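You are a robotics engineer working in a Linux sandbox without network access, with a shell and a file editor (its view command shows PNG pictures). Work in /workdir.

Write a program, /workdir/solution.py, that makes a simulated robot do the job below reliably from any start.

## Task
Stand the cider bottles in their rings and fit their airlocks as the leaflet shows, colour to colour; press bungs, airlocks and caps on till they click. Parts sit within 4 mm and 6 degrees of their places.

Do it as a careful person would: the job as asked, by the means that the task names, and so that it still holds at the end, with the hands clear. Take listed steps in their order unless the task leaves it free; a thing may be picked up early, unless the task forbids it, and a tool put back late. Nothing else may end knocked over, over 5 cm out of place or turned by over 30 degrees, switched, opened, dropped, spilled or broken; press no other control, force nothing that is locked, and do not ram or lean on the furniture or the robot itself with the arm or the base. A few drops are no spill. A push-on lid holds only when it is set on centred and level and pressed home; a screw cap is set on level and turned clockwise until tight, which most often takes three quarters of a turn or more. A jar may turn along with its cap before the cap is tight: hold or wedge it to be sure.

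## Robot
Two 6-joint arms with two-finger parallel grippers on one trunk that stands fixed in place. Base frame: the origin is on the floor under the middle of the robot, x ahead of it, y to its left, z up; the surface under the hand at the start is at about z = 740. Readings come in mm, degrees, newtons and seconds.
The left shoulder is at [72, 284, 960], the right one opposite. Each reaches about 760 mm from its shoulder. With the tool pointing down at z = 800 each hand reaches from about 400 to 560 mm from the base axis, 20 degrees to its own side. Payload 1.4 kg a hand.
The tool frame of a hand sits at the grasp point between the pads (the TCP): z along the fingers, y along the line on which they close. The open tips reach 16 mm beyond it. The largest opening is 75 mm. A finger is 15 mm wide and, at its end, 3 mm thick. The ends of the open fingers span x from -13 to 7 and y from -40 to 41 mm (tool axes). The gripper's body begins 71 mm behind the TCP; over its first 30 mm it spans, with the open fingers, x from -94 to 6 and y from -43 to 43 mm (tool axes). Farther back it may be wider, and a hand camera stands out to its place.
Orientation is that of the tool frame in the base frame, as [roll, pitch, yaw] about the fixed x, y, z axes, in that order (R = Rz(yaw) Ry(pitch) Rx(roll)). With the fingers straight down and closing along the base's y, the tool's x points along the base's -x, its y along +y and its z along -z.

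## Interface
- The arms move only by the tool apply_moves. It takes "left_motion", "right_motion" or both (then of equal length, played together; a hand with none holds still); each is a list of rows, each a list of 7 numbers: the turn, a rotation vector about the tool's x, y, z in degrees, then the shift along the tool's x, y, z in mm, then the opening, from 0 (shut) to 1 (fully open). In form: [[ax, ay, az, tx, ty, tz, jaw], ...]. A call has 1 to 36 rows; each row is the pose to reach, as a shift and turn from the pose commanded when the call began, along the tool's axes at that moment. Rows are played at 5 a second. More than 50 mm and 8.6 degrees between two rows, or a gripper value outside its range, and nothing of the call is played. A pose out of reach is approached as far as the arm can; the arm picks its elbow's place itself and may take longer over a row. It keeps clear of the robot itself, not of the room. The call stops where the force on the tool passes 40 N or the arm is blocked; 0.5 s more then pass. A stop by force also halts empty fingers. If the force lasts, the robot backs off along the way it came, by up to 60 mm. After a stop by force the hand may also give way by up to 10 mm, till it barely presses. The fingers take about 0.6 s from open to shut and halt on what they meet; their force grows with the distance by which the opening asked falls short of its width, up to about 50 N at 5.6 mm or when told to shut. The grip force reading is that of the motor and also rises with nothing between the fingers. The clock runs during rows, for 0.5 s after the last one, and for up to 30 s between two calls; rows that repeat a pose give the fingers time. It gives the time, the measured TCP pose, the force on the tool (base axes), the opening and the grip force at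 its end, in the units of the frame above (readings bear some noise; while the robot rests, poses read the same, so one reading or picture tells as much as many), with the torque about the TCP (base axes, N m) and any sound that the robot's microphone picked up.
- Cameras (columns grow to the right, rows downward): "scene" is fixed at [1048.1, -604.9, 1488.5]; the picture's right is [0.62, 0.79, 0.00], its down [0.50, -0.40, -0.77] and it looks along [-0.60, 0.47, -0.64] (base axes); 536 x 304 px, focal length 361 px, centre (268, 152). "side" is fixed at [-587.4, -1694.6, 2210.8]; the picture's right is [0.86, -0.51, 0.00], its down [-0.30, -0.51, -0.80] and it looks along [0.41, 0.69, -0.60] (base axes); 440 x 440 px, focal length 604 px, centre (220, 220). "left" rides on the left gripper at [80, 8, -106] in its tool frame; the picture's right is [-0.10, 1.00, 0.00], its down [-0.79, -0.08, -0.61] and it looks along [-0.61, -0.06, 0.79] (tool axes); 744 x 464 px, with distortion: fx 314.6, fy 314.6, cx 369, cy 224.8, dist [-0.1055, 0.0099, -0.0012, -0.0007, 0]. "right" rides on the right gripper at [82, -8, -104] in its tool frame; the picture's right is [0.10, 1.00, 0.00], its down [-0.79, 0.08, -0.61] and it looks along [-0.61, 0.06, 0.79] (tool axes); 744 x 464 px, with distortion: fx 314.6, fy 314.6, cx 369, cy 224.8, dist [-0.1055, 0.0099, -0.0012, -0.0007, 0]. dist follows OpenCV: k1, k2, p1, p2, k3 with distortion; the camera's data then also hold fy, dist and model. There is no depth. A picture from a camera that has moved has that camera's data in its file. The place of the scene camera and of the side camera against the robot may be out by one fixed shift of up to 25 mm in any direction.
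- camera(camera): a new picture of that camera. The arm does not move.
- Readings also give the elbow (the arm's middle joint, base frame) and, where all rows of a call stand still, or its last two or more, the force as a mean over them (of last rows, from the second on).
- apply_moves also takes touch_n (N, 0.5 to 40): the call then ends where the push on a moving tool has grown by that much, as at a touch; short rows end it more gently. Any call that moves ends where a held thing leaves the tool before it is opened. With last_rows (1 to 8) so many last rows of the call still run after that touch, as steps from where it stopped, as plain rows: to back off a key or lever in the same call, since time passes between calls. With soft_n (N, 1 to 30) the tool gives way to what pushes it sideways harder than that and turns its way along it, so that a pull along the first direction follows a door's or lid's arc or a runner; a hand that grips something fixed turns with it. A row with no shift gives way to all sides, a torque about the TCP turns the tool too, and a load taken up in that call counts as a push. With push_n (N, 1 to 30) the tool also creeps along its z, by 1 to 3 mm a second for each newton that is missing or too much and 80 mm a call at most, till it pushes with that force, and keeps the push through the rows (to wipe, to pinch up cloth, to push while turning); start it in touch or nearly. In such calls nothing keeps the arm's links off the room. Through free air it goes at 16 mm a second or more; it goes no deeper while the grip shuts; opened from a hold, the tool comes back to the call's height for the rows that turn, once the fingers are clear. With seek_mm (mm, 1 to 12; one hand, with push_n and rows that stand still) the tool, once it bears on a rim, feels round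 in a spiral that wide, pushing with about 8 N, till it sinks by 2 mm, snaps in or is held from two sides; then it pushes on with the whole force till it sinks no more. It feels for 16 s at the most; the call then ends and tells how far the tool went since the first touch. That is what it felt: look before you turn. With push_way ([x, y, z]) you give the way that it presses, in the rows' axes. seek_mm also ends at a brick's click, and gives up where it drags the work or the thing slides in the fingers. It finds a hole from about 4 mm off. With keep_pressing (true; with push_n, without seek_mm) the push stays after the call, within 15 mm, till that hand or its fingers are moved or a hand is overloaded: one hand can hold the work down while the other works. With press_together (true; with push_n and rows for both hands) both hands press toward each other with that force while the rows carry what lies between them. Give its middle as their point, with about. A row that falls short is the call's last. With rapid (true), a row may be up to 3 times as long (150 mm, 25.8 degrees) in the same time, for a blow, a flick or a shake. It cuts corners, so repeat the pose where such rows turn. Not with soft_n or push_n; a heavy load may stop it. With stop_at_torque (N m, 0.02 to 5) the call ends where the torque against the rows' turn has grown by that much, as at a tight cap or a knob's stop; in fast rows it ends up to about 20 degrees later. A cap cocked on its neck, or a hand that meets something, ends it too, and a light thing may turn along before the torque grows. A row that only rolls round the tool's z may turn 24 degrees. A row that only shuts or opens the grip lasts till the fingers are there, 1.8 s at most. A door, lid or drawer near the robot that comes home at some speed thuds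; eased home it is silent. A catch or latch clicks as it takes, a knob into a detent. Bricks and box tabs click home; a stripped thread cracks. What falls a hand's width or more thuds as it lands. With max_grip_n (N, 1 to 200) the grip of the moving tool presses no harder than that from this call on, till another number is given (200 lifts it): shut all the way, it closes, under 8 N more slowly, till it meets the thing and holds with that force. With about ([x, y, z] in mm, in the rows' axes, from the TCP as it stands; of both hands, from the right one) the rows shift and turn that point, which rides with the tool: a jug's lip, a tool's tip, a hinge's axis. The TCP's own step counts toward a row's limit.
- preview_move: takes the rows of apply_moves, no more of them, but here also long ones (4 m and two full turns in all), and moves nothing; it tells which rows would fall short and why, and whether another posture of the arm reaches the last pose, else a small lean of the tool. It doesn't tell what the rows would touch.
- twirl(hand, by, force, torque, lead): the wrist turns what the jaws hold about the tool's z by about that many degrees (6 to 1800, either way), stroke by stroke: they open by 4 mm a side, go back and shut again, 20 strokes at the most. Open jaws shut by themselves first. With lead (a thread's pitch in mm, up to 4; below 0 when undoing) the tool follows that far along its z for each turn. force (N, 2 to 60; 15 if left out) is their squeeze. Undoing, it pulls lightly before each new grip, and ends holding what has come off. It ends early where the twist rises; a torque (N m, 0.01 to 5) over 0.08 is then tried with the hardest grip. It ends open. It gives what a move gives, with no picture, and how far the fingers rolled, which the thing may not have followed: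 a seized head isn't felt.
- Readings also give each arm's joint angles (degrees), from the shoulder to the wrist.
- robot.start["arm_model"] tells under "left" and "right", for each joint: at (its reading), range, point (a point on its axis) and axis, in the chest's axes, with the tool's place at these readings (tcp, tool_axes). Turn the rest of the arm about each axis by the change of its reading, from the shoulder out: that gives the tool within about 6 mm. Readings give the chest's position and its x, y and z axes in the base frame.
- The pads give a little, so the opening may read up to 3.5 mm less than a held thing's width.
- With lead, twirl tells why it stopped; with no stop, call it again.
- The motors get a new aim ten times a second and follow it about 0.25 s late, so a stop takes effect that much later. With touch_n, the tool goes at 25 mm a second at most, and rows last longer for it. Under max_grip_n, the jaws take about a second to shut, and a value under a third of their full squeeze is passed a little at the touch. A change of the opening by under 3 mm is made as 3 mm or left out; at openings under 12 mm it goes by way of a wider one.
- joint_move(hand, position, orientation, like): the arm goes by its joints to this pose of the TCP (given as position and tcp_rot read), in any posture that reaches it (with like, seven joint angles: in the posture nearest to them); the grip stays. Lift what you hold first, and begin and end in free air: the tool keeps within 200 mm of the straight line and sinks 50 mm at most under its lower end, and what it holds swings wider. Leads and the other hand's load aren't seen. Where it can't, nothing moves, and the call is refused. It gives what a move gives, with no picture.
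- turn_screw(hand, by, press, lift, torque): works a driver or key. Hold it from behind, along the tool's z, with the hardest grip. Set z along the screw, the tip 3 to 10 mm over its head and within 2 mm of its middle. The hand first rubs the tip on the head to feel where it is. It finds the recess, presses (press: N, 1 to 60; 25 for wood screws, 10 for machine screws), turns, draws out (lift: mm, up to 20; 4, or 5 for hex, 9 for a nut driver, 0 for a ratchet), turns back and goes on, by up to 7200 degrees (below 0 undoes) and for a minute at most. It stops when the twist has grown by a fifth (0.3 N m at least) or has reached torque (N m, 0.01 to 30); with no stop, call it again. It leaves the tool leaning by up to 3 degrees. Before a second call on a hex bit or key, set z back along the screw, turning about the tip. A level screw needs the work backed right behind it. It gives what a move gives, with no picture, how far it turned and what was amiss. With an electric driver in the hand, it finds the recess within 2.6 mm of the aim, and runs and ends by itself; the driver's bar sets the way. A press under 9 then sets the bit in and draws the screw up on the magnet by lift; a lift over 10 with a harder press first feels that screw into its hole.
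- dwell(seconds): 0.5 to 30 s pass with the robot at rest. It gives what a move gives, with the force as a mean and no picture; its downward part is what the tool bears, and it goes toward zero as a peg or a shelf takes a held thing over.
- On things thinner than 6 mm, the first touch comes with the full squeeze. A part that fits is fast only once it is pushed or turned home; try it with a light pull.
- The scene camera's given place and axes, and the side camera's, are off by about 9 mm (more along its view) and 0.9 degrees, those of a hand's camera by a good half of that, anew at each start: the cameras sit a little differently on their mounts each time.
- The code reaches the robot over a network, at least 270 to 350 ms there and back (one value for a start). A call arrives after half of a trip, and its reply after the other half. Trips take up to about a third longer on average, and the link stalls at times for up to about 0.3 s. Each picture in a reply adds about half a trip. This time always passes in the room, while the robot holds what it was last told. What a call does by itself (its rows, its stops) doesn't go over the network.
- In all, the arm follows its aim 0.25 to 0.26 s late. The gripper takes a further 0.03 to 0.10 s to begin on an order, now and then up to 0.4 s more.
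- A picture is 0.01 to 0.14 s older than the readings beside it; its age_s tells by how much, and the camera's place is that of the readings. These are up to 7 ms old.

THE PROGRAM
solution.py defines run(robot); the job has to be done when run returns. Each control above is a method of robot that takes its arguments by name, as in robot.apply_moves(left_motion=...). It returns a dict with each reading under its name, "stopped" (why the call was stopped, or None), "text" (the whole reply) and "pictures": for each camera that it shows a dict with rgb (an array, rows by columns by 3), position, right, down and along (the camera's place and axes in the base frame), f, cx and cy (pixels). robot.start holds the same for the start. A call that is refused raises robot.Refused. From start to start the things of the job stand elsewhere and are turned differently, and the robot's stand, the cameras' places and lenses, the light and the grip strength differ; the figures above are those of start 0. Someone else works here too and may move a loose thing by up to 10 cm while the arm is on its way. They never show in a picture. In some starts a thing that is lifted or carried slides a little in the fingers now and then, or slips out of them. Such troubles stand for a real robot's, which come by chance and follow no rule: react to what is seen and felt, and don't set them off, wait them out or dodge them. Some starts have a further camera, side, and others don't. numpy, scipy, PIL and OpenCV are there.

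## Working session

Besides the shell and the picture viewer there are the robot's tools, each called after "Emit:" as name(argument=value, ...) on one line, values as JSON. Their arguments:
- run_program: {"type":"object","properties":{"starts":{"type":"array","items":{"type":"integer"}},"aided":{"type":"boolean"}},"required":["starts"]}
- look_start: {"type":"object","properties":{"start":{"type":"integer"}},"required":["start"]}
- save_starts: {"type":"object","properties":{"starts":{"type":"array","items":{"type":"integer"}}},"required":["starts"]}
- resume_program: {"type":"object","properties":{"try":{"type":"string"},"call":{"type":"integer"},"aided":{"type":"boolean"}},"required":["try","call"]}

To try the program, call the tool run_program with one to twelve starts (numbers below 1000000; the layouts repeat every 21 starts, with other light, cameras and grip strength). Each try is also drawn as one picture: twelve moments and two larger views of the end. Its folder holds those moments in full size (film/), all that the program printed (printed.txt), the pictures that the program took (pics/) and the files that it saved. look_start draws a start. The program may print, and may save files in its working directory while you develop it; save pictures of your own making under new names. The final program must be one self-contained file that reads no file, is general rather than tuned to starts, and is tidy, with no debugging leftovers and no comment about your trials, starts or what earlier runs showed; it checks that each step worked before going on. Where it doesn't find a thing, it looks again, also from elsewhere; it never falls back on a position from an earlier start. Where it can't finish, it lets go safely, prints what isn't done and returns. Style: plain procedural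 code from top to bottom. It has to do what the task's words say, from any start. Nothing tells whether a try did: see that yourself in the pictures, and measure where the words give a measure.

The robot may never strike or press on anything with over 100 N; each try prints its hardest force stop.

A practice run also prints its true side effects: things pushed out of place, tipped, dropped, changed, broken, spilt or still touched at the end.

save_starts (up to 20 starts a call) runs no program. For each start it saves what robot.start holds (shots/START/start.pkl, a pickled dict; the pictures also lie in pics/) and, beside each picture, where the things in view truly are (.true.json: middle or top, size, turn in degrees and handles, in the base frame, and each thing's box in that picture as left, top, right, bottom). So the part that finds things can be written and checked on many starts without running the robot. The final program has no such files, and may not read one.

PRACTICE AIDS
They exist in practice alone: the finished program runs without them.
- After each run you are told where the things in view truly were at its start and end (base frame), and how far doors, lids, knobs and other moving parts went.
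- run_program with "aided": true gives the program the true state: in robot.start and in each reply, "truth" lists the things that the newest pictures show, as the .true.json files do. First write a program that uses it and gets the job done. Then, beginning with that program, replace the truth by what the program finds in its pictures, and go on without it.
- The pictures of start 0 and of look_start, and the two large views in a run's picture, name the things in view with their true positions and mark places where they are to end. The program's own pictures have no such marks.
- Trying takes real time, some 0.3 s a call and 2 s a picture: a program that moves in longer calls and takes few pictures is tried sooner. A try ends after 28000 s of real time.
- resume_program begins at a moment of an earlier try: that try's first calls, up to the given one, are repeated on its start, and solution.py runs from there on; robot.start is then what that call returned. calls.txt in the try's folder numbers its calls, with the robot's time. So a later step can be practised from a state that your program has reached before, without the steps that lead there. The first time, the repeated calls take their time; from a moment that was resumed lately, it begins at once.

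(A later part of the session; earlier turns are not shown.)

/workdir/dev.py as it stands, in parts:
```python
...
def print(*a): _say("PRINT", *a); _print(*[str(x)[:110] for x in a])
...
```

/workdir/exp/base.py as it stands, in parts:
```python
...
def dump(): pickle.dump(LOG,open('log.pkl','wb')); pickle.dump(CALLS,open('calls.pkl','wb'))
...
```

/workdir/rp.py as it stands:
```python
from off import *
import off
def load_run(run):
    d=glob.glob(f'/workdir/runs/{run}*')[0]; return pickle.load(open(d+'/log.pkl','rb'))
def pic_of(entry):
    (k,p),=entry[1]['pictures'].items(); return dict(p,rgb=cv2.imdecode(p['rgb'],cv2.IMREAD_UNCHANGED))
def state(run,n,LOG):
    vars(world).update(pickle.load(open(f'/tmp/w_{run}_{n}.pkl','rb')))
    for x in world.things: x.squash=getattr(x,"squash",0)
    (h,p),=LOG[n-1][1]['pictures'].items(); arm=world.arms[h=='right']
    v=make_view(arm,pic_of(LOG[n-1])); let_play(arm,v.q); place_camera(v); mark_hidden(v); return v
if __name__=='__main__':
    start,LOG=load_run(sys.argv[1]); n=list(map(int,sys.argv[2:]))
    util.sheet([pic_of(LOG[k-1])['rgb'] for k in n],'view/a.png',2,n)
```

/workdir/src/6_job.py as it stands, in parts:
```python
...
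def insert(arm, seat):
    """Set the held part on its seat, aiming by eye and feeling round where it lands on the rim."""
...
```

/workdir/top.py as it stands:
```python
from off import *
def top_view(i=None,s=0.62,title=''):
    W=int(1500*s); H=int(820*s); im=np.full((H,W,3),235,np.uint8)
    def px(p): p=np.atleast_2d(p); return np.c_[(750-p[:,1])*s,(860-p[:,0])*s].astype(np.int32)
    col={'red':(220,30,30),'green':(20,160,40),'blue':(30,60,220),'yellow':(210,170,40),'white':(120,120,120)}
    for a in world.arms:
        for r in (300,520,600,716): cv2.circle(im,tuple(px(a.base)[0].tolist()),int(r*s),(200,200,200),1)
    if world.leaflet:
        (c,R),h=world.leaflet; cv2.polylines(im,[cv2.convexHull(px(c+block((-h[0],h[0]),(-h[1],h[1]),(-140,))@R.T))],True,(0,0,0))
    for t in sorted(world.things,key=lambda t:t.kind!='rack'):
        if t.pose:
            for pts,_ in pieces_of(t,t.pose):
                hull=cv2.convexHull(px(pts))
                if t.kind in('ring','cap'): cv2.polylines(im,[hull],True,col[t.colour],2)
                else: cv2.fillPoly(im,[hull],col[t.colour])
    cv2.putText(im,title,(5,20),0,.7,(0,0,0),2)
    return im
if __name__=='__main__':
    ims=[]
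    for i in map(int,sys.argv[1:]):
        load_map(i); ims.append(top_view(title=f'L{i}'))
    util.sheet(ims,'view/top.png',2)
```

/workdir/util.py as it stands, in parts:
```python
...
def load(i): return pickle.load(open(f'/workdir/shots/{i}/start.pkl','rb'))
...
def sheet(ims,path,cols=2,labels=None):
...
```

```bash
cd /workdir && cat src/6_job.py
```

```text
# ---------------------------------------------------------------- taking and putting down

def pick(thing, grasp):
    """Take a thing up, checking by eye that it is still there and by touch that it is held."""
    arm = grasp.arm
    planned = goal = compose(ground_frame(thing.pose), grasp.tool)
    arm.jaw = grasp.width / 75
    travel(arm, (goal[0] + STANDOFF * way_back(goal[1], thing.kind), goal[1]))
    for back in (22, 0):
        loosen(thing, [1, 1, 0, 0, 0, 0])
        view = look(arm, thing)
        if not thing.seen and (back or outline(view, thing, thing.pose).share > 0.5):
            forget(thing)
            raise Setback("it is not where it was")
        goal = compose(ground_frame(thing.pose), grasp.tool)
        if norm(goal[0] - planned[0]) > 10 or norm(angles(goal[1].T @ planned[1])) > 10:
            raise Setback("it has moved")
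        if freedom(joints_for(arm, *goal)) < 1:
            raise Setback("it is barely in reach")
        way = [(goal[0] + short * way_back(goal[1], thing.kind), goal[1]) for short in (back, 0, 11)]
        if min(room_at(arm, pose, grasp.width, thing) for pose in way) < -2:
            raise Setback("something is in the way")
        glide(arm, way[0])
    settle(arm, goal, 0.9, 4)
    miss = compose(invert(tool_pose(arm)), goal)[0]
    if norm(miss) > 5:
        raise Setback("the fingers did not get round it")
    set_jaws(arm, 0, max_grip_n=HOLD[thing.kind][2])
    if not (-8 if thing.kind == "bung" else -4) < arm.width - grasp.girth < 5:
        set_jaws(arm, grasp.width)
        raise Setback("the fingers missed it")
    assume(thing, (grasp.held[0] + miss * [1, 0, 1], grasp.held[1]), [1, 0.7, 1, 1.5, 3, 1.5], arm)
    thing.squash = np.clip(1 - (arm.width + 1.5) / grasp.girth, 0, 0.15) * (thing.kind == "bung")
    arm.load, arm.burden, thing.seat, thing.nudge = thing, BOTTLE_WEIGHT * (thing.kind == "bottle"), None, 0.0
    glide(arm, (goal[0] + 35 * Z, goal[1]), 6)
    check_load(arm)


def lose_load(arm):
    """Note that the held part has gone: into its seat if it was right above it, else to somewhere below."""
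    thing, seat = arm.load, seat_for(arm.load)
    if norm((foot_of(arm) - seat.pose[0])[:2]) < 10:
        set_on(thing, seat)
    else:
        forget(thing)
    arm.load, arm.burden, arm.trim = None, 0.0, np.zeros(6)


def check_load(arm):
    if arm.width < 6:
        lose_load(arm)
        raise Setback("it slipped from the fingers")
    loosen(arm.load, [0.3, 0.1, 0.3, 0.3, 0.7, 0.3])


def carrying(arm, foot, axis, R):
    """The tool pose, turned about as R, at which the held thing has this foot and axis."""
    return holding(arm.load.pose, foot, aligning(R @ arm.load.pose[1][:, 2], axis) @ R)


def let_go(arm, sigma):
    """Open the fingers where the held thing is and draw back, from a bottle's belly till they no longer flank it."""
    thing, (p, R) = arm.load, tool_pose(arm)
    assume(thing, compose((p, R), thing.pose), sigma)
    if arm.burden:
        arm.burden, arm.trim = 0.0, np.zeros(6)
        glide(arm, (p, R))
    arm.load, shut = None, arm.width
    set_jaws(arm, shut + 20)
    if arm.width < shut + 6:  # the fingertips are caught inside a rim
        set_jaws(arm, shut)
        glide(arm, (p + 8 * Z, R), 4)
        set_jaws(arm, shut + 20)
    glide(arm, (p + (70 * way_back(R) if shut > 50 else 30 * way_back(R, thing.kind)), R))


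def foot_of(arm):
    return compose(tool_pose(arm), arm.load.pose)[0]


def put_down(arm, keep_clear=None):
    """Put the held thing on the table where it is easy to take again."""
    thing = arm.load
    look(arm, thing)
    (foot, attitude), rest, R = resting_place(arm, thing, next_base(thing), future(thing.kind, thing), keep_clear)
    travel(arm, carrying(arm, foot + 25 * Z, attitude[:, 2], R))
    check_load(arm)
    look(arm, thing)
    above = carrying(arm, foot + 6 * Z, attitude[:, 2], R)
    glide(arm, above)
    settle(arm, above, 1.5)
    glide(arm, carrying(arm, foot - 0.8 * Z, attitude[:, 2], R), 3)
    let_go(arm, [1] * 6)
    thing.laid_ready, spread = thing.kind != "bottle", 3 + between(attitude[:, 2], rest[1][:, 2]) / 6
    assume(thing, rest, [spread, spread, 0.4, 0.3, 0.3, 0] if is_standing(rest) else [spread, spread, 1, 2, 2, 5])


def tow(thing, arm, pose, pull):
    """Drag a part closer with the shut fingertips resting on it."""
    (p, R), planned = pose, thing.pose[0]
    arm.jaw = 0.6
    travel(arm, (p + 45 * way_back(R), R))
    loosen(thing, [1, 1, 0, 0, 0, 0])
    look(arm, thing)
    if not thing.seen:
        forget(thing)
        raise Setback("it is not where it was")
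    if norm(thing.pose[0] - planned) > 10:
        raise Setback("it has moved")
    p, arm.jaw = p + thing.pose[0] - planned, 0.0
    glide(arm, (p + 12 * Z, R))
    settle(arm, (p + 12 * Z, R), 2)
    way = [p + 4 * Z, p, p, p] + [p + pull * share for share in eased(14)] + [p + pull] * 2
    forces = np.r_[0, 0.3, 0.7, np.ones(len(way) - 3)] * TOWING_PUSH
    commands = [command_for(arm, (point, R)) for point in way]
    play(arm, [q + force * bearing(arm, q, point) for q, force, point in zip(commands, forces, way)])
    play(arm, [command_for(arm, (p + pull + Z * up, R)) for up in (0, 10, 25, 40)])
    set_jaws(arm, 45)
    assume(thing, moved(thing.pose, np.r_[pull, 0 * X]), [5, 5, 0.4, 0.3, 0.3, 0 if is_standing(thing.pose) else 10])
    look(arm, thing)
    if not thing.seen:
        forget(thing)
    elif norm(thing.pose[0] - planned) < 15:
        raise Setback("it did not come along")


def relay(thing, keep_clear=None, depth=0):
    """Bring a thing to a handier place, first taking away what is in the way."""
    for planner in (any_grasp, towing):
        way = planner(thing, scene(thing))
        if way and planner is towing:
            return tow(thing, *way)
        if way:
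            pick(thing, way)
            return put_down(way.arm, keep_clear)
        others = sorted((other for other in loose_things() if other is not thing and other.pose),
                        key=lambda other: norm(middle_of(other) - middle_of(thing)))[:7]
        if depth < 2 and planner(thing, scene(thing, *others)):
            for other in others[::-1]:
                rest = [kept for kept in others if kept is not other]
                if planner(thing, scene(thing, *rest)):
                    others = rest
            return relay(min(others, key=lambda other: any_grasp(other, scene(other)) is None), thing, depth + 1)
    thing.nudge = min(thing.nudge + 1.5, 7.5)
    if thing.failures % 2:
        forget(thing)
    raise Setback("no hand can get at it")


# ---------------------------------------------------------------- fitting

# Where to try a seat's mouth, one after another: so far beyond and to the left of where it is seen.
DODGES = ((0, 0), (1.5, 0), (-1.5, 0), (3, 0), (-3, 0), (-0.8, 1.3), (-0.8, -1.3), (0.8, 1.3), (0.8, -1.3), (0, 0),
          (-3, 1.5), (-3, -1.5), (3, 1.5), (3, -1.5))
LEAD = {"bottle": 0, "bung": 0.7, "airlock": -0.7, "float": 1.6, "cap": -0.3}  # how much farther off a held part looks
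PROUD = {"bottle": 9, "bung": 6, "airlock": 8, "float": 5, "cap": 4.5}         # how high it may stay once it is in


def loose_things():
    return [thing for thing in world.things if thing.kind in STEPS and not thing.seat]


def seat_for(thing):
    """The ring or bottle on which a part belongs."""
    if thing.kind == "float":
        return next(the("bottle", colour) for colour in COLOURS if "float" not in the("bottle", colour).stack)
    return the("ring" if thing.kind == "bottle" else "bottle", thing.colour)


def next_base(thing):
    return the("ring", seat_for(thing).colour).pose[0]


def future(kind, thing):
    """The solids that a part of this kind may have to keep clear of when its turn comes."""
    solids = scene(*[other for other in world.things if other.kind in STEPS])
    for colour in COLOURS:
        stack = STEPS[:STEPS.index(kind) + (colour != seat_for(thing).colour)]
        solids += solids_of(the("bottle", colour), STACK_SPARE, the("ring", colour).pose, stack) if stack else []
    return solids


def set_on(thing, seat):
    thing.seat, lean = seat, LEAN[thing.kind]
    assume(thing, (on_axis(seat, SEAT[thing.kind]), np.eye(3)), [1.5, 1.5, 1, lean, lean, 0])


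def check_seated(view, thing):
    """Make sure that a picture shows a part straight on its seat."""
    if not thing.seen and not find_askew(view, thing):
        forget(thing)
        raise Setback("it is not on its seat")
    if norm(thing.pose[0] - on_axis(thing.seat, SEAT[thing.kind])) > 6 or between(thing.pose[1][:, 2], Z) > 12:
        thing.seat = None
        raise Setback("it sits askew")


def seek(thing):
    """Look for a part: on its seat, if it was last seen there, and then on the table."""
    seat, kind, last_seen = seat_for(thing), thing.kind, thing.last_seen
    due = kind == "bottle" or seat.fitted and STEPS[len(seat.stack)] == kind != "float"
    if due and last_seen is not None and norm((last_seen - seat.pose[0])[:2]) < 60:
        thing.lost, spot = False, on_axis(seat, SEAT[kind] + LENGTH[kind] / 2)
        for swing in (0, 50):
            view = look_at(spot, heading(spot - nearest_arm(spot).base) + swing, seat)
            set_on(thing, seat)
            mark_hidden(view)
            if find_askew(view, thing):
                return
            thing.pose = thing.seat = None
    search(thing)


def take_aim(arm, seat, R):
    """Hover over a seat till the picture shows the held part straight above it."""
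    height = MOUTH[arm.load.kind] + HOVER
    for _ in range(3):
        over = carrying(arm, on_axis(seat, height), Z, R)
        if room_at(arm, over, arm.width) < 0:
            raise Setback("it lies badly in the fingers")
        glide(arm, over)
        check_load(arm)
        stood = seat.pose[0]
        look(arm, arm.load, seat)
        if norm(seat.pose[0] - stood) > 8:
            raise Setback("its seat has moved")
        if norm(carrying(arm, on_axis(seat, height), Z, R)[0] - over[0]) < 3:
            break
    if not arm.load.seen:
        raise Setback("the held part is not seen")


def dip(arm, mouth, R):
    """Lower the held part straight into a mouth, a little way."""
    close = carrying(arm, mouth + 4 * Z, Z, R)
    glide(arm, close, 5)
    settle(arm, close, 1.0 if arm.load.kind == "float" else 0.6, 5)
    play(arm, [command_for(arm, carrying(arm, mouth - Z * depth, Z, R)) for depth in (0.5, 5)])


def hook_on(arm, mouth, R):
    """Hook the near edge of the held cap over a rim, draw it up against the cup and swing it down."""
    ahead = level(heading(R[:, 1]) - 90)
    steps = ((-4, 9, 1), (-4, 1.5, 1), (-1, 1.2, 1), (2, 1, 1), (2, 0, 0.7), (2, -1.5, 0.4), (1.5, -3, 0.1), (1, -5, 0))
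    poses = [carrying(arm, mouth + forth * ahead + up * Z, Z - ahead * share * np.tan(np.radians(HOOK)), R)
             for forth, up, share in steps]
    glide(arm, poses[0], 5)
    glide(arm, poses[1], 4)
    settle(arm, poses[1], 0.8)
    play(arm, [command_for(arm, pose) for pose in poses[2:]])


def sink(arm, seat, R, dodge):
    """Lower a part that has entered its seat all the way; tells whether it went down, and straight."""
    thing, height = arm.load, RELEASE[arm.load.kind]
    if thing.kind == "float":  # the fingertips have to stay out of the cup
        height = max(height, MOUTH["float"] + 8 - ((FINGER_EDGE - thing.pose[0]) @ thing.pose[1][:, 2]).min())
    goal = on_axis(seat, height)
    glide(arm, carrying(arm, goal - Z + dodge, Z, R), 3)
    if thing.kind != "float":
        loosen(thing, [1.5, 0.3, 1.5, 1, 4, 1])
        look(arm, thing, seat)
    foot, attitude = compose(tool_pose(arm), thing.pose)
    if (foot - goal)[2] < PROUD[thing.kind] and between(attitude[:, 2], Z) < 8:
        return True
    glide(arm, moved(tool_pose(arm), np.r_[12 * Z, 0 * X]), 4)
    return False


def insert(arm, seat):
    """Set the held part on its seat, aiming by eye and feeling round where it lands on the rim."""
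    thing = arm.load
    kind = thing.kind
    look(arm, thing)
    way = fitting(arm, kind, thing.pose, seat.pose[0], scene(), 2)
    if way is None:
        raise Setback("it lies badly in the fingers")
    R = way[1]
    ahead, left = level(heading(R[:, 1]) - np.array([90, 0]))
    travel(arm, carrying(arm, on_axis(seat, MOUTH[kind] + HOVER) - 30 * ahead, Z, R))
    check_load(arm)
    loosen(seat, [0.7, 0.7, 0, 0, 0, 0])
    view = look(arm, thing, seat)
    missed = not seat.seen and kind != "bottle" and outline(view, seat, seat.pose).share > 0.5
    for count, (forth, across) in enumerate(DODGES):
        take_aim(arm, seat, R)
        if count == 0 and missed and not seat.seen:
            raise Setback("its bottle is not seen")
        if room_at(arm, carrying(arm, on_axis(seat, RELEASE[kind]), Z, R), GIRTH[kind] + 20) < -3:
            raise Setback("it lies badly in the fingers")
        dodge = (forth * ahead + across * left) * (1.5 if kind in ("bottle", "float") else 1) + LEAD[kind] * ahead
        mouth = on_axis(seat, MOUTH[kind]) + dodge
        (hook_on if kind == "cap" and count % 4 != 3 else dip)(arm, mouth, R)
        if (mouth - foot_of(arm))[2] > (3.3 if kind == "float" else 2) and sink(arm, seat, R, dodge / 2):
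            let_go(arm, [1] * 6)
            return set_on(thing, seat)
        loosen(thing, [0.2, 0, 0.2, 0, 2, 0])
    thing.ends_known = kind != "float"
    raise Setback("it does not go in")


def push_until_click(arm, lever):
    """Push down ever harder at this point of the tool, holding it steady sideways, then ease off."""
    clicks, start, (p, R) = world.clicks, arm.command, arm.reading
    point = p + R @ lever
    J = jacobian(arm, read_joints(arm), point)
    push, steer = bearing(arm, read_joints(arm), point), np.zeros(6)
    for force in np.arange(3, 43, 3):
        play(arm, [start + push * (force - 1.5) + steer, start + push * force + steer])
        if world.clicks > clicks:
            break
        now = arm.reading
        drift = np.r_[(point - now[0] - now[1] @ lever) * [1, 1, 0], angles(R @ now[1].T) / 2]
        steer += 0.7 * np.linalg.lstsq(J, drift, rcond=None)[0]
    play(arm, [start + (arm.command - start) * share for share in np.linspace(0.9, 0, 8)])
    return world.clicks > clicks


def press(thing, handy):
    """Press a part that sits on its stack till it clicks."""
    kind, bottle = thing.kind, thing.seat
    arm, (p, R), width = pressing(kind, bottle.pose[0], scene(thing, bottle), handy)
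    offset = p - bottle.pose[0] - Z * SEAT[kind]
    arm.jaw = width / 75
    travel(arm, (p + Z * PRESS_GAP[kind], R))
    check_seated(look(arm, thing, bottle), thing)
    lean = aligning(Z, thing.pose[1][:, 2])
    goal = compose((thing.pose[0], lean), (offset + Z * 4 * (kind != "airlock"), R))
    glide(arm, goal, 6)
    settle(arm, goal, 1.0)
    if kind == "airlock":
        set_jaws(arm, 0, max_grip_n=35)
    glide(arm, (on_axis(bottle, SEAT[kind]) + offset, R), 2)
    clicked = push_until_click(arm, R.T @ (Z * PRESS[kind][0] - offset))
    if kind == "airlock":
        set_jaws(arm, width)
    glide(arm, (p + Z * PRESS_GAP[kind], R))
    loosen(bottle, [0.7, 0.7, 0, 0, 0, 0])
    if not clicked:
        raise Setback("no click")


def confirm(thing, arm):
    """Make sure that a part which has been set on its seat is home, and count it to its stack."""
    if thing.kind in PRESS:
        press(thing, arm)
    elif thing.kind == "bottle":
        check_seated(look(arm, thing), thing)
    else:
        cup = on_axis(thing.seat, MOUTH["float"])
        views = (look_at(cup, heading(cup - arm.base) + swing, thing.seat) for swing in (0, 50))
        if not any(thing.seat.seen and shows_float(view, thing.seat) for view in views):
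            forget(thing)
            raise Setback("it is not in its cup")
    if thing.kind != "bottle":
        thing.seat.stack.append(thing.kind)
        thing.pose = None
    thing.fitted = True


# ---------------------------------------------------------------- the job

def endangered():
    """A loose part that would be hard to get at once the bottles and their fittings stand in its way."""
    for thing in loose_things():
        if thing.pose and thing.failures < 4 and norm(thing.pose[0] - thing.safe_at) > 5:
            later = any_grasp(thing, future(thing.kind, thing))
            now = later and later.cost > 6 and any_grasp(thing, scene(thing))
            if not later or (now and now.cost < later.cost - 3):
                return thing
            thing.safe_at = thing.pose[0]


def advance(thing):
    """Take the next step with this part."""
    if thing.seat:
        return confirm(thing, min(world.arms, key=lambda arm: arm.parked))
    if not thing.pose:
        return seek(thing)
    seat, solids = seat_for(thing), scene(thing)
    grasp = first_reachable(thing, direct_grasps(thing, thing.pose, seat.pose[0], solids, solids), solids)
    if not grasp:
        thing.failures += thing.laid_ready
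        return relay(thing)
    fallen = is_fallen_bottle(thing, thing.pose)
    pick(thing, grasp)
    return put_down(grasp.arm) if fallen else insert(grasp.arm, seat)


def recover():
    """After a setback, note what has left the fingers and lift the working hand clear."""
    for arm in world.arms:
        if not arm.parked:
            if arm.load and arm.width < 6:
                lose_load(arm)
            if not arm.load and arm.jaw == 0:
                set_jaws(arm, arm.width + 20)
            p, R = tool_pose(arm)
            if arm.load or room_at(arm, (p, R), arm.width) < 15:
                glide(arm, (p + 30 * way_back(R), R))
            arm.trim = np.zeros(6)
            if norm(forward(arm, arm.command)[0] - forward(arm, command_for(arm, tool_pose(arm)))[0]) > 6:
                take_up_rest(arm)


def attempt(step, thing):
    """Do a step with a thing; a setback counts against that thing."""
    try:
        step(thing)
    except (Setback, world.robot.Refused) as setback:
        print(f"{thing.colour} {thing.kind}: {setback}")
        thing.failures += 1
        try:
            recover()
        except (Setback, world.robot.Refused) as setback:
            print(f"drawing back: {setback}")


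def next_part(kind):
    """The part of this kind to go on with: one that is under way or laid ready, else the one farthest off."""
    parts = [thing for thing in world.things if thing.kind == kind and not thing.fitted]
    return min(parts, default=None, key=lambda thing: (
        not thing.seat, thing.failures // 2, thing.pose is None, not thing.laid_ready,
        -min(norm((thing.pose[0] - arm.base)[:2]) for arm in world.arms) if thing.pose else 0))


def do_step(kind):
    """Fit all three parts of one kind; tells whether that worked."""
    for _ in range(80):
        thing = next_part(kind)
        if thing is None or thing.failures > 10:
            return thing is None
        held = [arm.load for arm in world.arms if arm.load]
        lost = [part for part in loose_things() if part.lost and not part.pose]
        unsure = [part for part in loose_things() if part.pose and not part.ends_known]
        if held:
            attempt(lambda part: put_down(part.holder), held[0])
        elif thing.seat:
            attempt(advance, thing)
        elif lost:
            attempt(seek, lost[0])
        elif unsure:
            attempt(inspect, unsure[0])
        elif risky := endangered():
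            attempt(relay, risky)
        else:
            attempt(advance, thing)
    return False


def run(robot):
    new_world(robot)
    try:
        survey()
        all(do_step(kind) for kind in STEPS)
        for arm in world.arms:
            if arm.load:
                attempt(lambda part: put_down(part.holder), arm.load)
            park(arm)
    except (Setback, robot.Refused) as setback:
        print(f"Stopped: {setback}")
    undone = [f"{thing.colour} {thing.kind}" for thing in world.things if thing.kind in STEPS and not thing.fitted]
    print("Not fitted: " + ", ".join(undone) if undone else "All three bottles are fitted.")
```

```bash
cd /workdir && ls runs | wc -l && ls shots | wc -l && ls runs/047_start847306 runs/047_start847306/pics | head -30 && cat expo.py | head -40 && cat off.py && cat util.py | head -40
```

```text
239
40
runs/047_start847306:
calls.txt
film
film.png
pics
printed.txt
solution.py

runs/047_start847306/pics:
000_left.json
000_left.png
000_right.json
000_right.png
000_scene.json
000_scene.png
000_side.json
000_side.png
001_left.json
001_left.png
003_right.json
003_right.png
007_left.json
007_left.png
010_left.json
010_left.png
012_left.json
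012_left.png
015_left.json
015_left.png
017_left.json
from rp import *
import os
out={}
for d in sorted(glob.glob('/workdir/runs/0[123]*_start*')):
    s=int(d.split('start')[1])
    if s in out or not os.path.exists(d+'/log.pkl'): continue
    try: start,LOG=pickle.load(open(d+'/log.pkl','rb'))
    except Exception: continue
    m={'left':[],'right':[]}
    for e in LOG[:40]:
        if 'camera' in e[0] and e[0]['camera'] in m: m[e[0]['camera']].append(np.median(pic_of(e)['rgb'][:200:4,::4,2]))
    if m['left'] and m['right']: out[s]=[int(np.median(m[k])) for k in m]
A=np.array(list(out.values())); print(len(A),np.percentile(A,[0,5,25,50,75,90,95,100]),np.corrcoef(A.T)[0,1])
print(sorted(out.items(),key=lambda x:-max(x[1]))[:12]); print(sorted(out.items(),key=lambda x:min(x[1]))[:6])
import sys, glob, time, pickle
import util
for f in sorted(glob.glob('/workdir/src/[0-9]_*.py')): exec(compile(open(f).read(),f,'exec'))
np.set_printoptions(precision=2,suppress=True,linewidth=190)
def views_of(L):
    V=[]
    for l in L:
        take_readings(l['r']); V.append(make_view(world.arms[l['hand']=='right'],l['pic']))
    return V
def true_things(T):
    out=[]
    for t in T:
        w=t['name'].split(); kind=w[-1]; colour={'float':'white','rack':'yellow'}.get(kind,w[0]); c=np.array(t['centre'],float)
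        if kind=='airlock': R=turn(Z*(t['yaw']+90))@turn(Y*-t['tilt']); p=c-41*R[:,2]
        else: R=turn(Z*t['yaw']); p=c.copy(); p[2]=t['foot_top_z'][0]
        out.append((kind,colour,p,R))
    return out
def draw(view,lines,scale=1):
    im=cv2.resize(view.rgb,None,fx=scale,fy=scale,interpolation=cv2.INTER_CUBIC)
    for px,col in lines:
        for u,v in px: cv2.circle(im,(int((u+.5)*scale),int((v+.5)*scale)),0 if scale<2 else 1,col,-1)
    return im
def anchor(i,kinds=('bung','cap','bottle','airlock','float')):
    T=true_things(util.truth(i)); used=[]
    for k,c,p,R in T:
        if k not in kinds: continue
        t=next((t for t in world.things if t.kind==k and t.colour==c and t.pose is None),None)
        if t is not None and not any(u==(k,c) and norm(p-q)<5 for u,q in used): assume(t,(p,R),[.3,.3,.3,.3,.3,.3]); used.append(((k,c),p))
def overlay(view,scale=1,things=None):
    place_camera(view); mark_hidden(view); lines=[]
    for t in things or world.things:
        if t.pose:
            l=outline(view,t,pose_in(view,t))
            if len(l.points):
                o,f=edge_offsets(view,t.colour,l,2); g=f&(abs(o)<1)
                lines+=[(l.pixels[g],(255,255,0)),(l.pixels[~g],(255,0,255))]
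    im=draw(view,lines,scale)
    for c in cv2.findContours(view.behind_hand,cv2.RETR_LIST,cv2.CHAIN_APPROX_NONE)[0]: cv2.polylines(im,[c*scale],True,(0,255,255))
    return im
def load_map(i):
    world.arms,world.things,world.cov,world.leaflet=pickle.load(open(f'/workdir/maps/{i}.pkl','rb'))
    for k,c,p,R in true_things(util.truth(i)):
        if k in('cap','bottle') and the(k,c).pose is None: the(k,c).pose=(p,R)

def survey_world(i):
    L=util.survey(i); new_world(Record(start=dict(L[0]['r'],pictures={h:next(l['pic'] for l in L if l['hand']==h) for h in('left','right')}),Refused=ValueError)); return L
import pickle, json, glob, numpy as np
def load(i): return pickle.load(open(f'/workdir/shots/{i}/start.pkl','rb'))
def truth(i):
    out={}
    for f in glob.glob(f'/workdir/shots/{i}/pics/*.true.json'):
        for t in json.load(open(f))['things']:
            out[(t['name'],tuple(t['centre']))]=t
    return sorted(out.values(),key=lambda t:t['name'])
from PIL import Image, ImageDraw
def sheet(ims,path,cols=2,labels=None):
    ims=[Image.fromarray(np.ascontiguousarray(i)) if isinstance(i,np.ndarray) else i for i in ims]
    w=max(i.width for i in ims);h=max(i.height for i in ims)
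    W=Image.new('RGB',(w*cols,h*((len(ims)+cols-1)//cols)))
    for k,i in enumerate(ims):
        i=i.copy()
        if labels: ImageDraw.Draw(i).text((3,3),str(labels[k]),fill='yellow')
        W.paste(i,(w*(k%cols),h*(k//cols)))
    W.save(path)
def log(run): return pickle.load(open(f'/workdir/runs/{run}/log.pkl','rb'))
import os
def survey(i):
    n=105+i
    return log([d for d in (f'017_start{n}',f'018_start{n}',f'019_start{n}') if os.path.isdir('/workdir/runs/'+d)][0])
def scatter(series,xlim,ylim,size=(300,300),step=(1,.5)):
    import cv2
    im=np.full((size[1],size[0],3),255,np.uint8); f=lambda x,y:(int((x-xlim[0])/(xlim[1]-xlim[0])*size[0]),int((ylim[1]-y)/(ylim[1]-ylim[0])*size[1]))
    for x in np.arange(np.ceil(xlim[0]/step[0]),xlim[1]/step[0])*step[0]: cv2.line(im,f(x,ylim[0]),f(x,ylim[1]),(120,)*3 if abs(x)<1e-9 else (220,)*3)
    for y in np.arange(np.ceil(ylim[0]/step[1]),ylim[1]/step[1])*step[1]: cv2.line(im,f(xlim[0],y),f(xlim[1],y),(120,)*3 if abs(y)<1e-9 else (220,)*3)
    for xs,ys,col in series:
        for x,y in zip(xs,ys): cv2.circle(im,f(x,y),1,col,-1)
    cv2.rectangle(im,(0,0),(size[0]-1,size[1]-1),(0,0,0)); return im
```

```bash
cd /workdir && ls shots | tr '\n' ' '; echo; ls runs | tr '\n' ' ' | cut -c1-6000; df -h /workdir | tail -1
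```

```text
0 1 10 11 12 13 14 15 16 17 18 19 2 20 21 22 23 24 25 26 27 28 29 3 30 31 32 33 34 35 36 37 38 39 4 5 6 7 8 9 
003_start0 004_start0 005_start0 005_start21 005_start3 005_start42 006_start21 007_start21 008_start21 009_start21 010_start21 011_start21 012_start21 013_start21 014_start21 016_start116 016_start117 016_start118 016_start119 016_start120 016_start121 016_start122 016_start123 016_start124 016_start125 017_start109 018_start105 018_start106 018_start107 018_start108 018_start110 018_start111 018_start112 018_start113 018_start114 018_start115 019_start116 019_start117 019_start118 019_start119 019_start120 019_start121 019_start122 019_start123 019_start124 019_start125 020_start21 021_start21 022_start21 023_start23 023_start24 023_start26 023_start27 023_start28 023_start30 024_start0 024_start3 025_start128 025_start129 025_start131 025_start132 025_start133 025_start135 025_start136 025_start137 026_start3 027_start22 027_start39 027_start43 027_start44 027_start45 027_start49 027_start60 028_start210 028_start211 028_start212 028_start213 028_start214 028_start215 028_start222 028_start223 028_start224 028_start228 028_start229 028_start230 029_start232 029_start235 029_start240 029_start245 030_start210 030_start212 030_start214 030_start222 030_start224 030_start228 030_start250 030_start251 031_start222 031_start228 031_start250 031_start252 031_start253 031_start256 031_start258 031_start260 032_start252 032_start253 032_start258 032_start259 032_start262 032_start263 032_start267 032_start268 033_start317 033_start318 033_start320 033_start322 033_start324 033_start328 033_start329 033_start332 034_start317 034_start319 034_start320 034_start323 034_start325 034_start327 034_start331 034_start333 034_start334 035_start420 035_start421 035_start422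 035_start426 035_start429 035_start431 035_start433 035_start435 035_start440 036_start420 036_start429 036_start433 036_start435 036_start440 036_start445 036_start448 036_start453 036_start457 037_start268853 037_start3017 037_start376951 037_start50123 037_start654159 037_start724985 037_start778820 037_start834820 037_start989230 038_start131883 038_start21619 038_start221352 038_start381051 038_start668193 038_start688532 038_start71681 038_start810705 038_start828148 039_start120707 039_start150541 039_start228623 039_start466678 039_start524271 039_start564393 039_start688532 039_start758502 039_start87463 040_start120707 040_start150541 040_start228623 040_start466678 040_start758502 040_start87463 041_start102864 041_start280803 041_start286069 041_start337250 041_start608905 041_start701660 041_start760251 041_start799316 041_start908452 042_start112877 042_start178599 042_start371468 042_start405235 042_start566475 042_start668258 042_start843130 042_start873931 042_start878511 043_start102864 043_start178599 043_start280803 043_start878511 044_start158827 044_start225949 044_start385694 044_start590090 044_start721464 044_start827596 044_start848112 044_start890718 044_start966866 045_start134717 045_start204552 045_start217700 045_start459617 045_start479162 045_start522266 045_start571199 045_start679834 045_start776651 046_start159982 046_start210105 046_start314151 046_start419526 046_start655497 046_start814771 046_start912730 046_start915081 046_start978274 047_start229886 047_start238262 047_start276376 047_start477050 047_start531147 047_start546159 047_start719289 047_start847306 047_start903622 
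/dev/vda        252G   33G   49G  40% /
```

```bash
cd /workdir && export OMP_NUM_THREADS=1 && cat > cast.py <<'E'
import glob,os,numpy as np,cv2,pickle
from PIL import Image
out={}
for d in sorted(glob.glob('runs/0*_start*')):
    s=int(d.split('start')[1])
    if s in out: continue
    m={}
    for h in('left','right'):
        fs=sorted(glob.glob(f'{d}/pics/0[0-3]?_{h}.png'))[:11]
        if len(fs)<6: break
        ims=[np.array(Image.open(f).convert('RGB')) for f in fs[2:]]
        m[h]=np.median([np.median(i[:200:4,::4].reshape(-1,3),0) for i in ims],0)
    else: out[s]=(d,m)
pickle.dump(out,open('cast.pkl','wb'))
A=np.array([[m['left'],m['right']] for d,m in out.values()]); print(A.shape)
L=np.log(A); rg=L[...,0]-L[...,1]; bg=L[...,2]-L[...,1]
np.set_printoptions(precision=3,suppress=True,linewidth=170)
P=[0,2,5,25,50,75,95,98,100]
print('G',np.percentile(A[...,1],P)); print('r/g',np.exp(np.percentile(rg,P))); print('b/g',np.exp(np.percentile(bg,P)))
print('corr l/r',np.corrcoef(rg.T)[0,1],np.corrcoef(bg.T)[0,1],np.corrcoef(L[...,1].T)[0,1],'rg~bg',np.corrcoef(rg.ravel(),bg.ravel())[0,1])
ks=list(out)
for s in (847306,531147,229886,477050,546159): print(s,A[ks.index(s)].ravel())
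o=np.argsort((rg-bg).min(1))[:8]; print([(ks[i],A[i].ravel().astype(int).tolist()) for i in o])
o=np.argsort(-(rg-bg).max(1))[:8]; print([(ks[i],A[i].ravel().astype(int).tolist()) for i in o])
o=np.argsort(-A[...,1].max(1))[:8]; print([(ks[i],A[i].ravel().astype(int).tolist()) for i in o])
E
python cast.py
```

```text
(179, 2, 3)
G [101.    129.07  134.425 150.5   163.    173.5   188.65  196.93  233.5  ]
r/g [0.634 0.982 1.003 1.056 1.083 1.112 1.163 1.189 1.213]
b/g [0.713 0.741 0.756 0.805 0.841 0.872 0.915 0.929 1.151]
corr l/r 0.33811235387429983 0.6685925254047445 0.3853813164849089 rg~bg -0.7425046604995117
847306 [113.5 179.  206.  159.  143.  125.5]
531147 [196.  186.  162.5 186.5 180.  165. ]
229886 [217.5 206.5 179.5 189.5 174.  146. ]
477050 [145.   149.25 142.5  166.5  162.5  141.5 ]
546159 [174.5 159.  126.  157.5 150.5 121.5]
[(847306, [113, 179, 206, 159, 143, 125]), (131883, [162, 155, 141, 160, 173, 169]), (232, [179, 180, 180, 178, 169, 152]), (477050, [145, 149, 142, 166, 162, 141]), (328, [172, 173, 166, 168, 172, 164]), (566475, [181, 178, 158, 179, 186, 167]), (107, [181, 175, 168, 187, 178, 154]), (253, [185, 186, 171, 167, 158, 135])]
[(319, [163, 140, 111, 122, 101, 74]), (989230, [187, 184, 162, 128, 106, 78]), (912730, [148, 128, 99, 164, 141, 100]), (827596, [150, 134, 106, 176, 148, 108]), (256, [153, 137, 109, 153, 129, 95]), (978274, [180, 169, 141, 211, 183, 131]), (262, [171, 149, 117, 167, 140, 105]), (158827, [175, 162, 134, 149, 127, 95])]
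[(317, [249, 233, 198, 161, 155, 129]), (229886, [217, 206, 179, 189, 174, 146]), (44, [216, 202, 179, 177, 175, 157]), (39, [217, 200, 166, 174, 160, 132]), (327, [173, 172, 158, 213, 199, 173]), (828148, [209, 199, 174, 199, 196, 174]), (133, [189, 178, 158, 209, 198, 163]), (235, [204, 197, 182, 146, 133, 109])]
```

```bash
cd /workdir && export OMP_NUM_THREADS=1 && cat > cast2.py <<'E'
import glob,os,sys,numpy as np,cv2,pickle
from PIL import Image
for r in sys.argv[1:]:
    for h in('left','right'):
        fs=sorted(glob.glob(f'runs/{r}/pics/*_{h}.png'),key=lambda f:int(os.path.basename(f).split('_')[0]))
        print(r,h,len(fs),' '.join(os.path.basename(f).split('_')[0]+':'+','.join(str(int(x)) for x in np.median(np.array(Image.open(f).convert('RGB'))[:200:4,::4].reshape(-1,3),0)) for f in fs[:10]+fs[10::max(1,len(fs)//8)]))
E
python cast2.py 047_start847306 047_start531147; python - <<'E'
import sys; sys.path.insert(0,'/workdir')
import util,numpy as np
from PIL import Image
ims=[Image.open(f'/workdir/runs/{r}/pics/000_{h}.png').convert('RGB').resize((558,348)) for r in('047_start847306','047_start531147','035_start420') for h in('left','right')]
util.sheet(ims,'/workdir/view/a.png',2)
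E
```

```text
047_start847306 left 437 000:131,210,245 001:116,187,219 007:113,179,207 010:114,180,209 012:102,154,194 015:121,196,226 017:101,158,179 020:110,177,201 023:127,206,241 026:116,179,205 070:104,161,185 247:111,178,202 448:94,142,160 865:108,175,196 1084:115,188,220 1294:95,146,168 1477:114,176,199 1692:121,198,230
047_start847306 right 144 000:179,163,145 003:167,152,135 030:161,147,130 032:157,139,121 035:141,128,117 037:165,151,137 040:146,131,117 042:143,124,103 045:173,163,148 048:156,140,123 051:164,144,124 237:151,142,129 578:146,132,121 841:152,140,129 985:159,146,132 1219:158,146,133 1518:154,143,127 1720:148,134,119
047_start531147 left 116 000:192,185,165 003:184,178,159 007:209,201,176 010:194,184,162 012:183,169,149 015:239,229,210 017:185,172,146 020:198,188,163 023:200,190,169 026:193,183,158 070:179,179,147 148:190,178,154 506:221,212,192 551:188,178,157 612:189,179,158 717:198,187,165 792:197,187,164 867:198,188,166
047_start531147 right 164 000:217,213,203 001:217,214,203 030:232,227,208 032:195,191,179 035:172,159,142 037:178,169,151 040:176,167,150 042:209,201,173 045:196,189,171 048:193,180,161 051:199,193,175 205:197,186,168 316:190,182,163 444:223,226,219 588:201,196,178 662:194,187,169 745:191,185,168 826:190,188,172
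```

View /workdir/view/a.png

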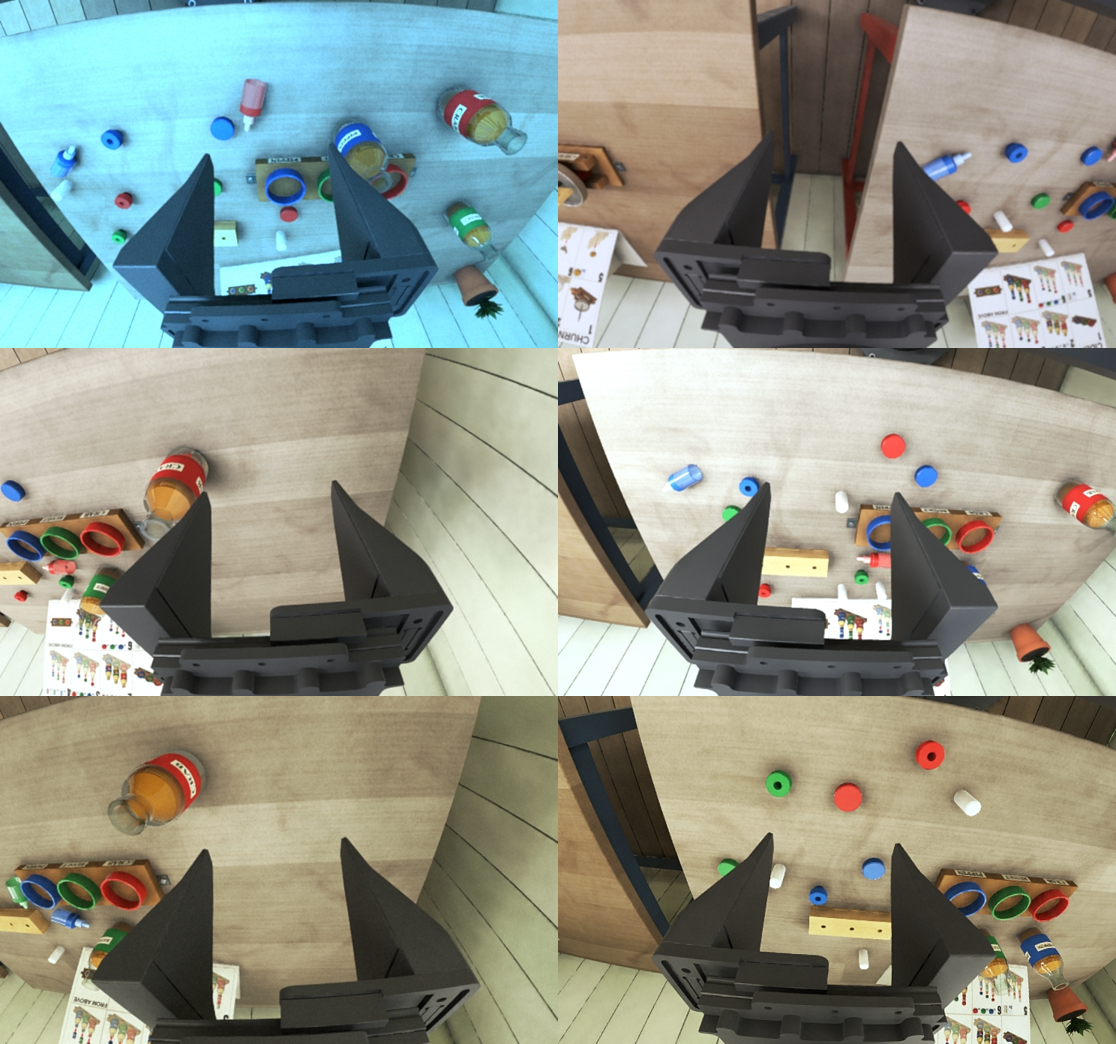

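Emit:
save_starts(starts=[1000,1001,1002,1003,1004,1005,1006,1007,1008,1009,1010,1011,1012,1013,1014,1015,1016,1017,1018,1019])

```text
shots/1000: start.pkl, pics/000_scene.true.json, pics/000_right.true.json, pics/000_left.true.json, pics/000_side.true.json
shots/1001: start.pkl, pics/000_scene.true.json, pics/000_right.true.json, pics/000_left.true.json, pics/000_side.true.json
shots/1002: start.pkl, pics/000_scene.true.json, pics/000_right.true.json, pics/000_left.true.json, pics/000_side.true.json
shots/1003: start.pkl, pics/000_scene.true.json, pics/000_right.true.json, pics/000_left.true.json, pics/000_side.true.json
shots/1004: start.pkl, pics/000_scene.true.json, pics/000_right.true.json, pics/000_left.true.json, pics/000_side.true.json
shots/1005: start.pkl, pics/000_scene.true.json, pics/000_right.true.json, pics/000_left.true.json, pics/000_side.true.json
shots/1006: start.pkl, pics/000_scene.true.json, pics/000_right.true.json, pics/000_left.true.json, pics/000_side.true.json
shots/1007: start.pkl, pics/000_scene.true.json, pics/000_right.true.json, pics/000_left.true.json, pics/000_side.true.json
shots/1008: start.pkl, pics/000_scene.true.json, pics/000_right.true.json, pics/000_left.true.json, pics/000_side.true.json
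shots/1009: start.pkl, pics/000_scene.true.json, pics/000_right.true.json, pics/000_left.true.json, pics/000_side.true.json
shots/1010: start.pkl, pics/000_scene.true.json, pics/000_right.true.json, pics/000_left.true.json, pics/000_side.true.json
shots/1011: start.pkl, pics/000_scene.true.json, pics/000_right.true.json, pics/000_left.true.json, pics/000_side.true.json
shots/1012: start.pkl, pics/000_scene.true.json, pics/000_right.true.json, pics/000_left.true.json, pics/000_side.true.json
shots/1013: start.pkl, pics/000_scene.true.json, pics/000_right.true.json, pics/000_left.true.json, pics/000_side.true.json
shots/1014: start.pkl, pics/000_scene.true.json, pics/000_right.true.json, pics/000_left.true.json, pics/000_side.true.json
shots/1015: start.pkl, pics/000_scene.true.json, pics/000_right.true.json, pics/000_left.true.json, pics/000_side.true.json
shots/1016: start.pkl, pics/000_scene.true.json, pics/000_right.true.json, pics/000_left.true.json, pics/000_side.true.json
shots/1017: start.pkl, pics/000_scene.true.json, pics/000_right.true.json, pics/000_left.true.json, pics/000_side.true.json
shots/1018: start.pkl, pics/000_scene.true.json, pics/000_right.true.json, pics/000_left.true.json, pics/000_side.true.json
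shots/1019: start.pkl, pics/000_scene.true.json, pics/000_right.true.json, pics/000_left.true.json, pics/000_side.true.json
```

```bash
cd /workdir; ls shots/1000 shots/1000/pics; du -sh shots/1000; python -c "
import json;t=json.load(open('shots/1000/pics/000_left.true.json'));print(t.keys());print(t['things'][:2])"; cat rp.py; cat t44.py; cat replay.py
```

```text
shots/1000:
pics
start.pkl

shots/1000/pics:
000_left.json
000_left.png
000_left.true.json
000_right.json
000_right.png
000_right.true.json
000_scene.json
000_scene.png
000_scene.true.json
000_side.json
000_side.png
000_side.true.json
4.6M	shots/1000
dict_keys(['time_s', 'things'])
[{'name': 'red trial bottle', 'centre': [390.0, 376.0, 812.0], 'size': [66.0, 66.0, 145.0], 'yaw': -118.0, 'tilt': 0, 'foot_top_z': [740.0, 885.0], 'box': [590, 135, 716, 245]}, {'name': 'airlock float', 'centre': [707.0, -4.0, 762.0], 'size': [22.0, 22.0, 44.0], 'yaw': -167.0, 'tilt': 0, 'foot_top_z': [740.0, 784.0], 'box': [353, 330, 366, 357]}]
from off import *
import off
def load_run(run):
    d=glob.glob(f'/workdir/runs/{run}*')[0]; return pickle.load(open(d+'/log.pkl','rb'))
def pic_of(entry):
    (k,p),=entry[1]['pictures'].items(); return dict(p,rgb=cv2.imdecode(p['rgb'],cv2.IMREAD_UNCHANGED))
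def state(run,n,LOG):
    vars(world).update(pickle.load(open(f'/tmp/w_{run}_{n}.pkl','rb')))
    for x in world.things: x.squash=getattr(x,"squash",0)
    (h,p),=LOG[n-1][1]['pictures'].items(); arm=world.arms[h=='right']
    v=make_view(arm,pic_of(LOG[n-1])); let_play(arm,v.q); place_camera(v); mark_hidden(v); return v
if __name__=='__main__':
    start,LOG=load_run(sys.argv[1]); n=list(map(int,sys.argv[2:]))
    util.sheet([pic_of(LOG[k-1])['rgb'] for k in n],'view/a.png',2,n)
from off import *
import top
def W(run,n):
    vars(world).update(pickle.load(open(f'/tmp/w_{run}_{n}.pkl','rb')))
if __name__=='__main__':
    ims=[]
    for a in sys.argv[1:]:
        run,n=a.split(':'); W(run,n); ims.append(top.top_view(title=a))
    util.sheet(ims,'view/top.png',2)
"""python replay.py RUN n1 n2 ... : replays a run's own program on its log; pickles the world just before calls n (1-based) are answered"""
import sys,glob,pickle,cv2,os,copy
d=glob.glob(f'/workdir/runs/{sys.argv[1]}*')[0]; stops=sorted(map(int,sys.argv[2:]))
start,LOG=pickle.load(open(d+'/log.pkl','rb'))
src=open(d+'/solution.py').read()
G={'__name__':'__main__'}; exec(compile(src,'sol','exec'),G); Record=G['Record']; G['_print']=lambda *a:None
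class Done(BaseException): pass
class Rb:
    class Refused(Exception): pass
    n=0
    def call(s,**kw):
        s.n+=1
        if s.n in stops:
            w=G['world']; pickle.dump({k:v for k,v in vars(w).items() if k not in('robot','reply')},open(f'/tmp/w_{sys.argv[1]}_{s.n}.pkl','wb'))
            if s.n==stops[-1]: raise Done
        if s.n>len(LOG): print('past end'); raise Done
        k,r=LOG[s.n-1]
        if set(k)!=set(kw): print('diverged',s.n); raise Done
        return dict(r,pictures={h:dict(p,rgb=cv2.imdecode(p['rgb'],cv2.IMREAD_UNCHANGED)) for h,p in r['pictures'].items()})
    camera=apply_moves=call
rb=Rb(); rb.start=start; os.chdir('/tmp')
try: G['run'](rb)
except Done: pass
```

Emit:
save_starts(starts=[1020,1021,1022,1023,1024,1025,1026,1027,1028,1029,1030,1031,1032,1033,1034,1035,1036,1037,1038,1039])

```text
shots/1020: start.pkl, pics/000_scene.true.json, pics/000_right.true.json, pics/000_left.true.json, pics/000_side.true.json
shots/1021: start.pkl, pics/000_scene.true.json, pics/000_right.true.json, pics/000_left.true.json, pics/000_side.true.json
shots/1022: start.pkl, pics/000_scene.true.json, pics/000_right.true.json, pics/000_left.true.json, pics/000_side.true.json
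shots/1023: start.pkl, pics/000_scene.true.json, pics/000_right.true.json, pics/000_left.true.json, pics/000_side.true.json
shots/1024: start.pkl, pics/000_scene.true.json, pics/000_right.true.json, pics/000_left.true.json, pics/000_side.true.json
shots/1025: start.pkl, pics/000_scene.true.json, pics/000_right.true.json, pics/000_left.true.json, pics/000_side.true.json
shots/1026: start.pkl, pics/000_scene.true.json, pics/000_right.true.json, pics/000_left.true.json, pics/000_side.true.json
shots/1027: start.pkl, pics/000_scene.true.json, pics/000_right.true.json, pics/000_left.true.json, pics/000_side.true.json
shots/1028: start.pkl, pics/000_scene.true.json, pics/000_right.true.json, pics/000_left.true.json, pics/000_side.true.json
shots/1029: start.pkl, pics/000_scene.true.json, pics/000_right.true.json, pics/000_left.true.json, pics/000_side.true.json
shots/1030: start.pkl, pics/000_scene.true.json, pics/000_right.true.json, pics/000_left.true.json, pics/000_side.true.json
shots/1031: start.pkl, pics/000_scene.true.json, pics/000_right.true.json, pics/000_left.true.json, pics/000_side.true.json
shots/1032: start.pkl, pics/000_scene.true.json, pics/000_right.true.json, pics/000_left.true.json, pics/000_side.true.json
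shots/1033: start.pkl, pics/000_scene.true.json, pics/000_right.true.json, pics/000_left.true.json, pics/000_side.true.json
shots/1034: start.pkl, pics/000_scene.true.json, pics/000_right.true.json, pics/000_left.true.json, pics/000_side.true.json
shots/1035: start.pkl, pics/000_scene.true.json, pics/000_right.true.json, pics/000_left.true.json, pics/000_side.true.json
shots/1036: start.pkl, pics/000_scene.true.json, pics/000_right.true.json, pics/000_left.true.json, pics/000_side.true.json
shots/1037: start.pkl, pics/000_scene.true.json, pics/000_right.true.json, pics/000_left.true.json, pics/000_side.true.json
shots/1038: start.pkl, pics/000_scene.true.json, pics/000_right.true.json, pics/000_left.true.json, pics/000_side.true.json
shots/1039: start.pkl, pics/000_scene.true.json, pics/000_right.true.json, pics/000_left.true.json, pics/000_side.true.json
```

Emit:
save_starts(starts=[1040,1041,1042,1043,1044,1045,1046,1047,1048,1049,1050,1051,1052,1053,1054,1055,1056,1057,1058,1059])

```text
shots/1040: start.pkl, pics/000_scene.true.json, pics/000_right.true.json, pics/000_left.true.json, pics/000_side.true.json
shots/1041: start.pkl, pics/000_scene.true.json, pics/000_right.true.json, pics/000_left.true.json, pics/000_side.true.json
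shots/1042: start.pkl, pics/000_scene.true.json, pics/000_right.true.json, pics/000_left.true.json, pics/000_side.true.json
shots/1043: start.pkl, pics/000_scene.true.json, pics/000_right.true.json, pics/000_left.true.json, pics/000_side.true.json
shots/1044: start.pkl, pics/000_scene.true.json, pics/000_right.true.json, pics/000_left.true.json, pics/000_side.true.json
shots/1045: start.pkl, pics/000_scene.true.json, pics/000_right.true.json, pics/000_left.true.json, pics/000_side.true.json
shots/1046: start.pkl, pics/000_scene.true.json, pics/000_right.true.json, pics/000_left.true.json, pics/000_side.true.json
shots/1047: start.pkl, pics/000_scene.true.json, pics/000_right.true.json, pics/000_left.true.json, pics/000_side.true.json
shots/1048: start.pkl, pics/000_scene.true.json, pics/000_right.true.json, pics/000_left.true.json, pics/000_side.true.json
shots/1049: start.pkl, pics/000_scene.true.json, pics/000_right.true.json, pics/000_left.true.json, pics/000_side.true.json
shots/1050: start.pkl, pics/000_scene.true.json, pics/000_right.true.json, pics/000_left.true.json, pics/000_side.true.json
shots/1051: start.pkl, pics/000_scene.true.json, pics/000_right.true.json, pics/000_left.true.json, pics/000_side.true.json
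shots/1052: start.pkl, pics/000_scene.true.json, pics/000_right.true.json, pics/000_left.true.json, pics/000_side.true.json
shots/1053: start.pkl, pics/000_scene.true.json, pics/000_right.true.json, pics/000_left.true.json, pics/000_side.true.json
shots/1054: start.pkl, pics/000_scene.true.json, pics/000_right.true.json, pics/000_left.true.json, pics/000_side.true.json
shots/1055: start.pkl, pics/000_scene.true.json, pics/000_right.true.json, pics/000_left.true.json, pics/000_side.true.json
shots/1056: start.pkl, pics/000_scene.true.json, pics/000_right.true.json, pics/000_left.true.json, pics/000_side.true.json
shots/1057: start.pkl, pics/000_scene.true.json, pics/000_right.true.json, pics/000_left.true.json, pics/000_side.true.json
shots/1058: start.pkl, pics/000_scene.true.json, pics/000_right.true.json, pics/000_left.true.json, pics/000_side.true.json
shots/1059: start.pkl, pics/000_scene.true.json, pics/000_right.true.json, pics/000_left.true.json, pics/000_side.true.json
```

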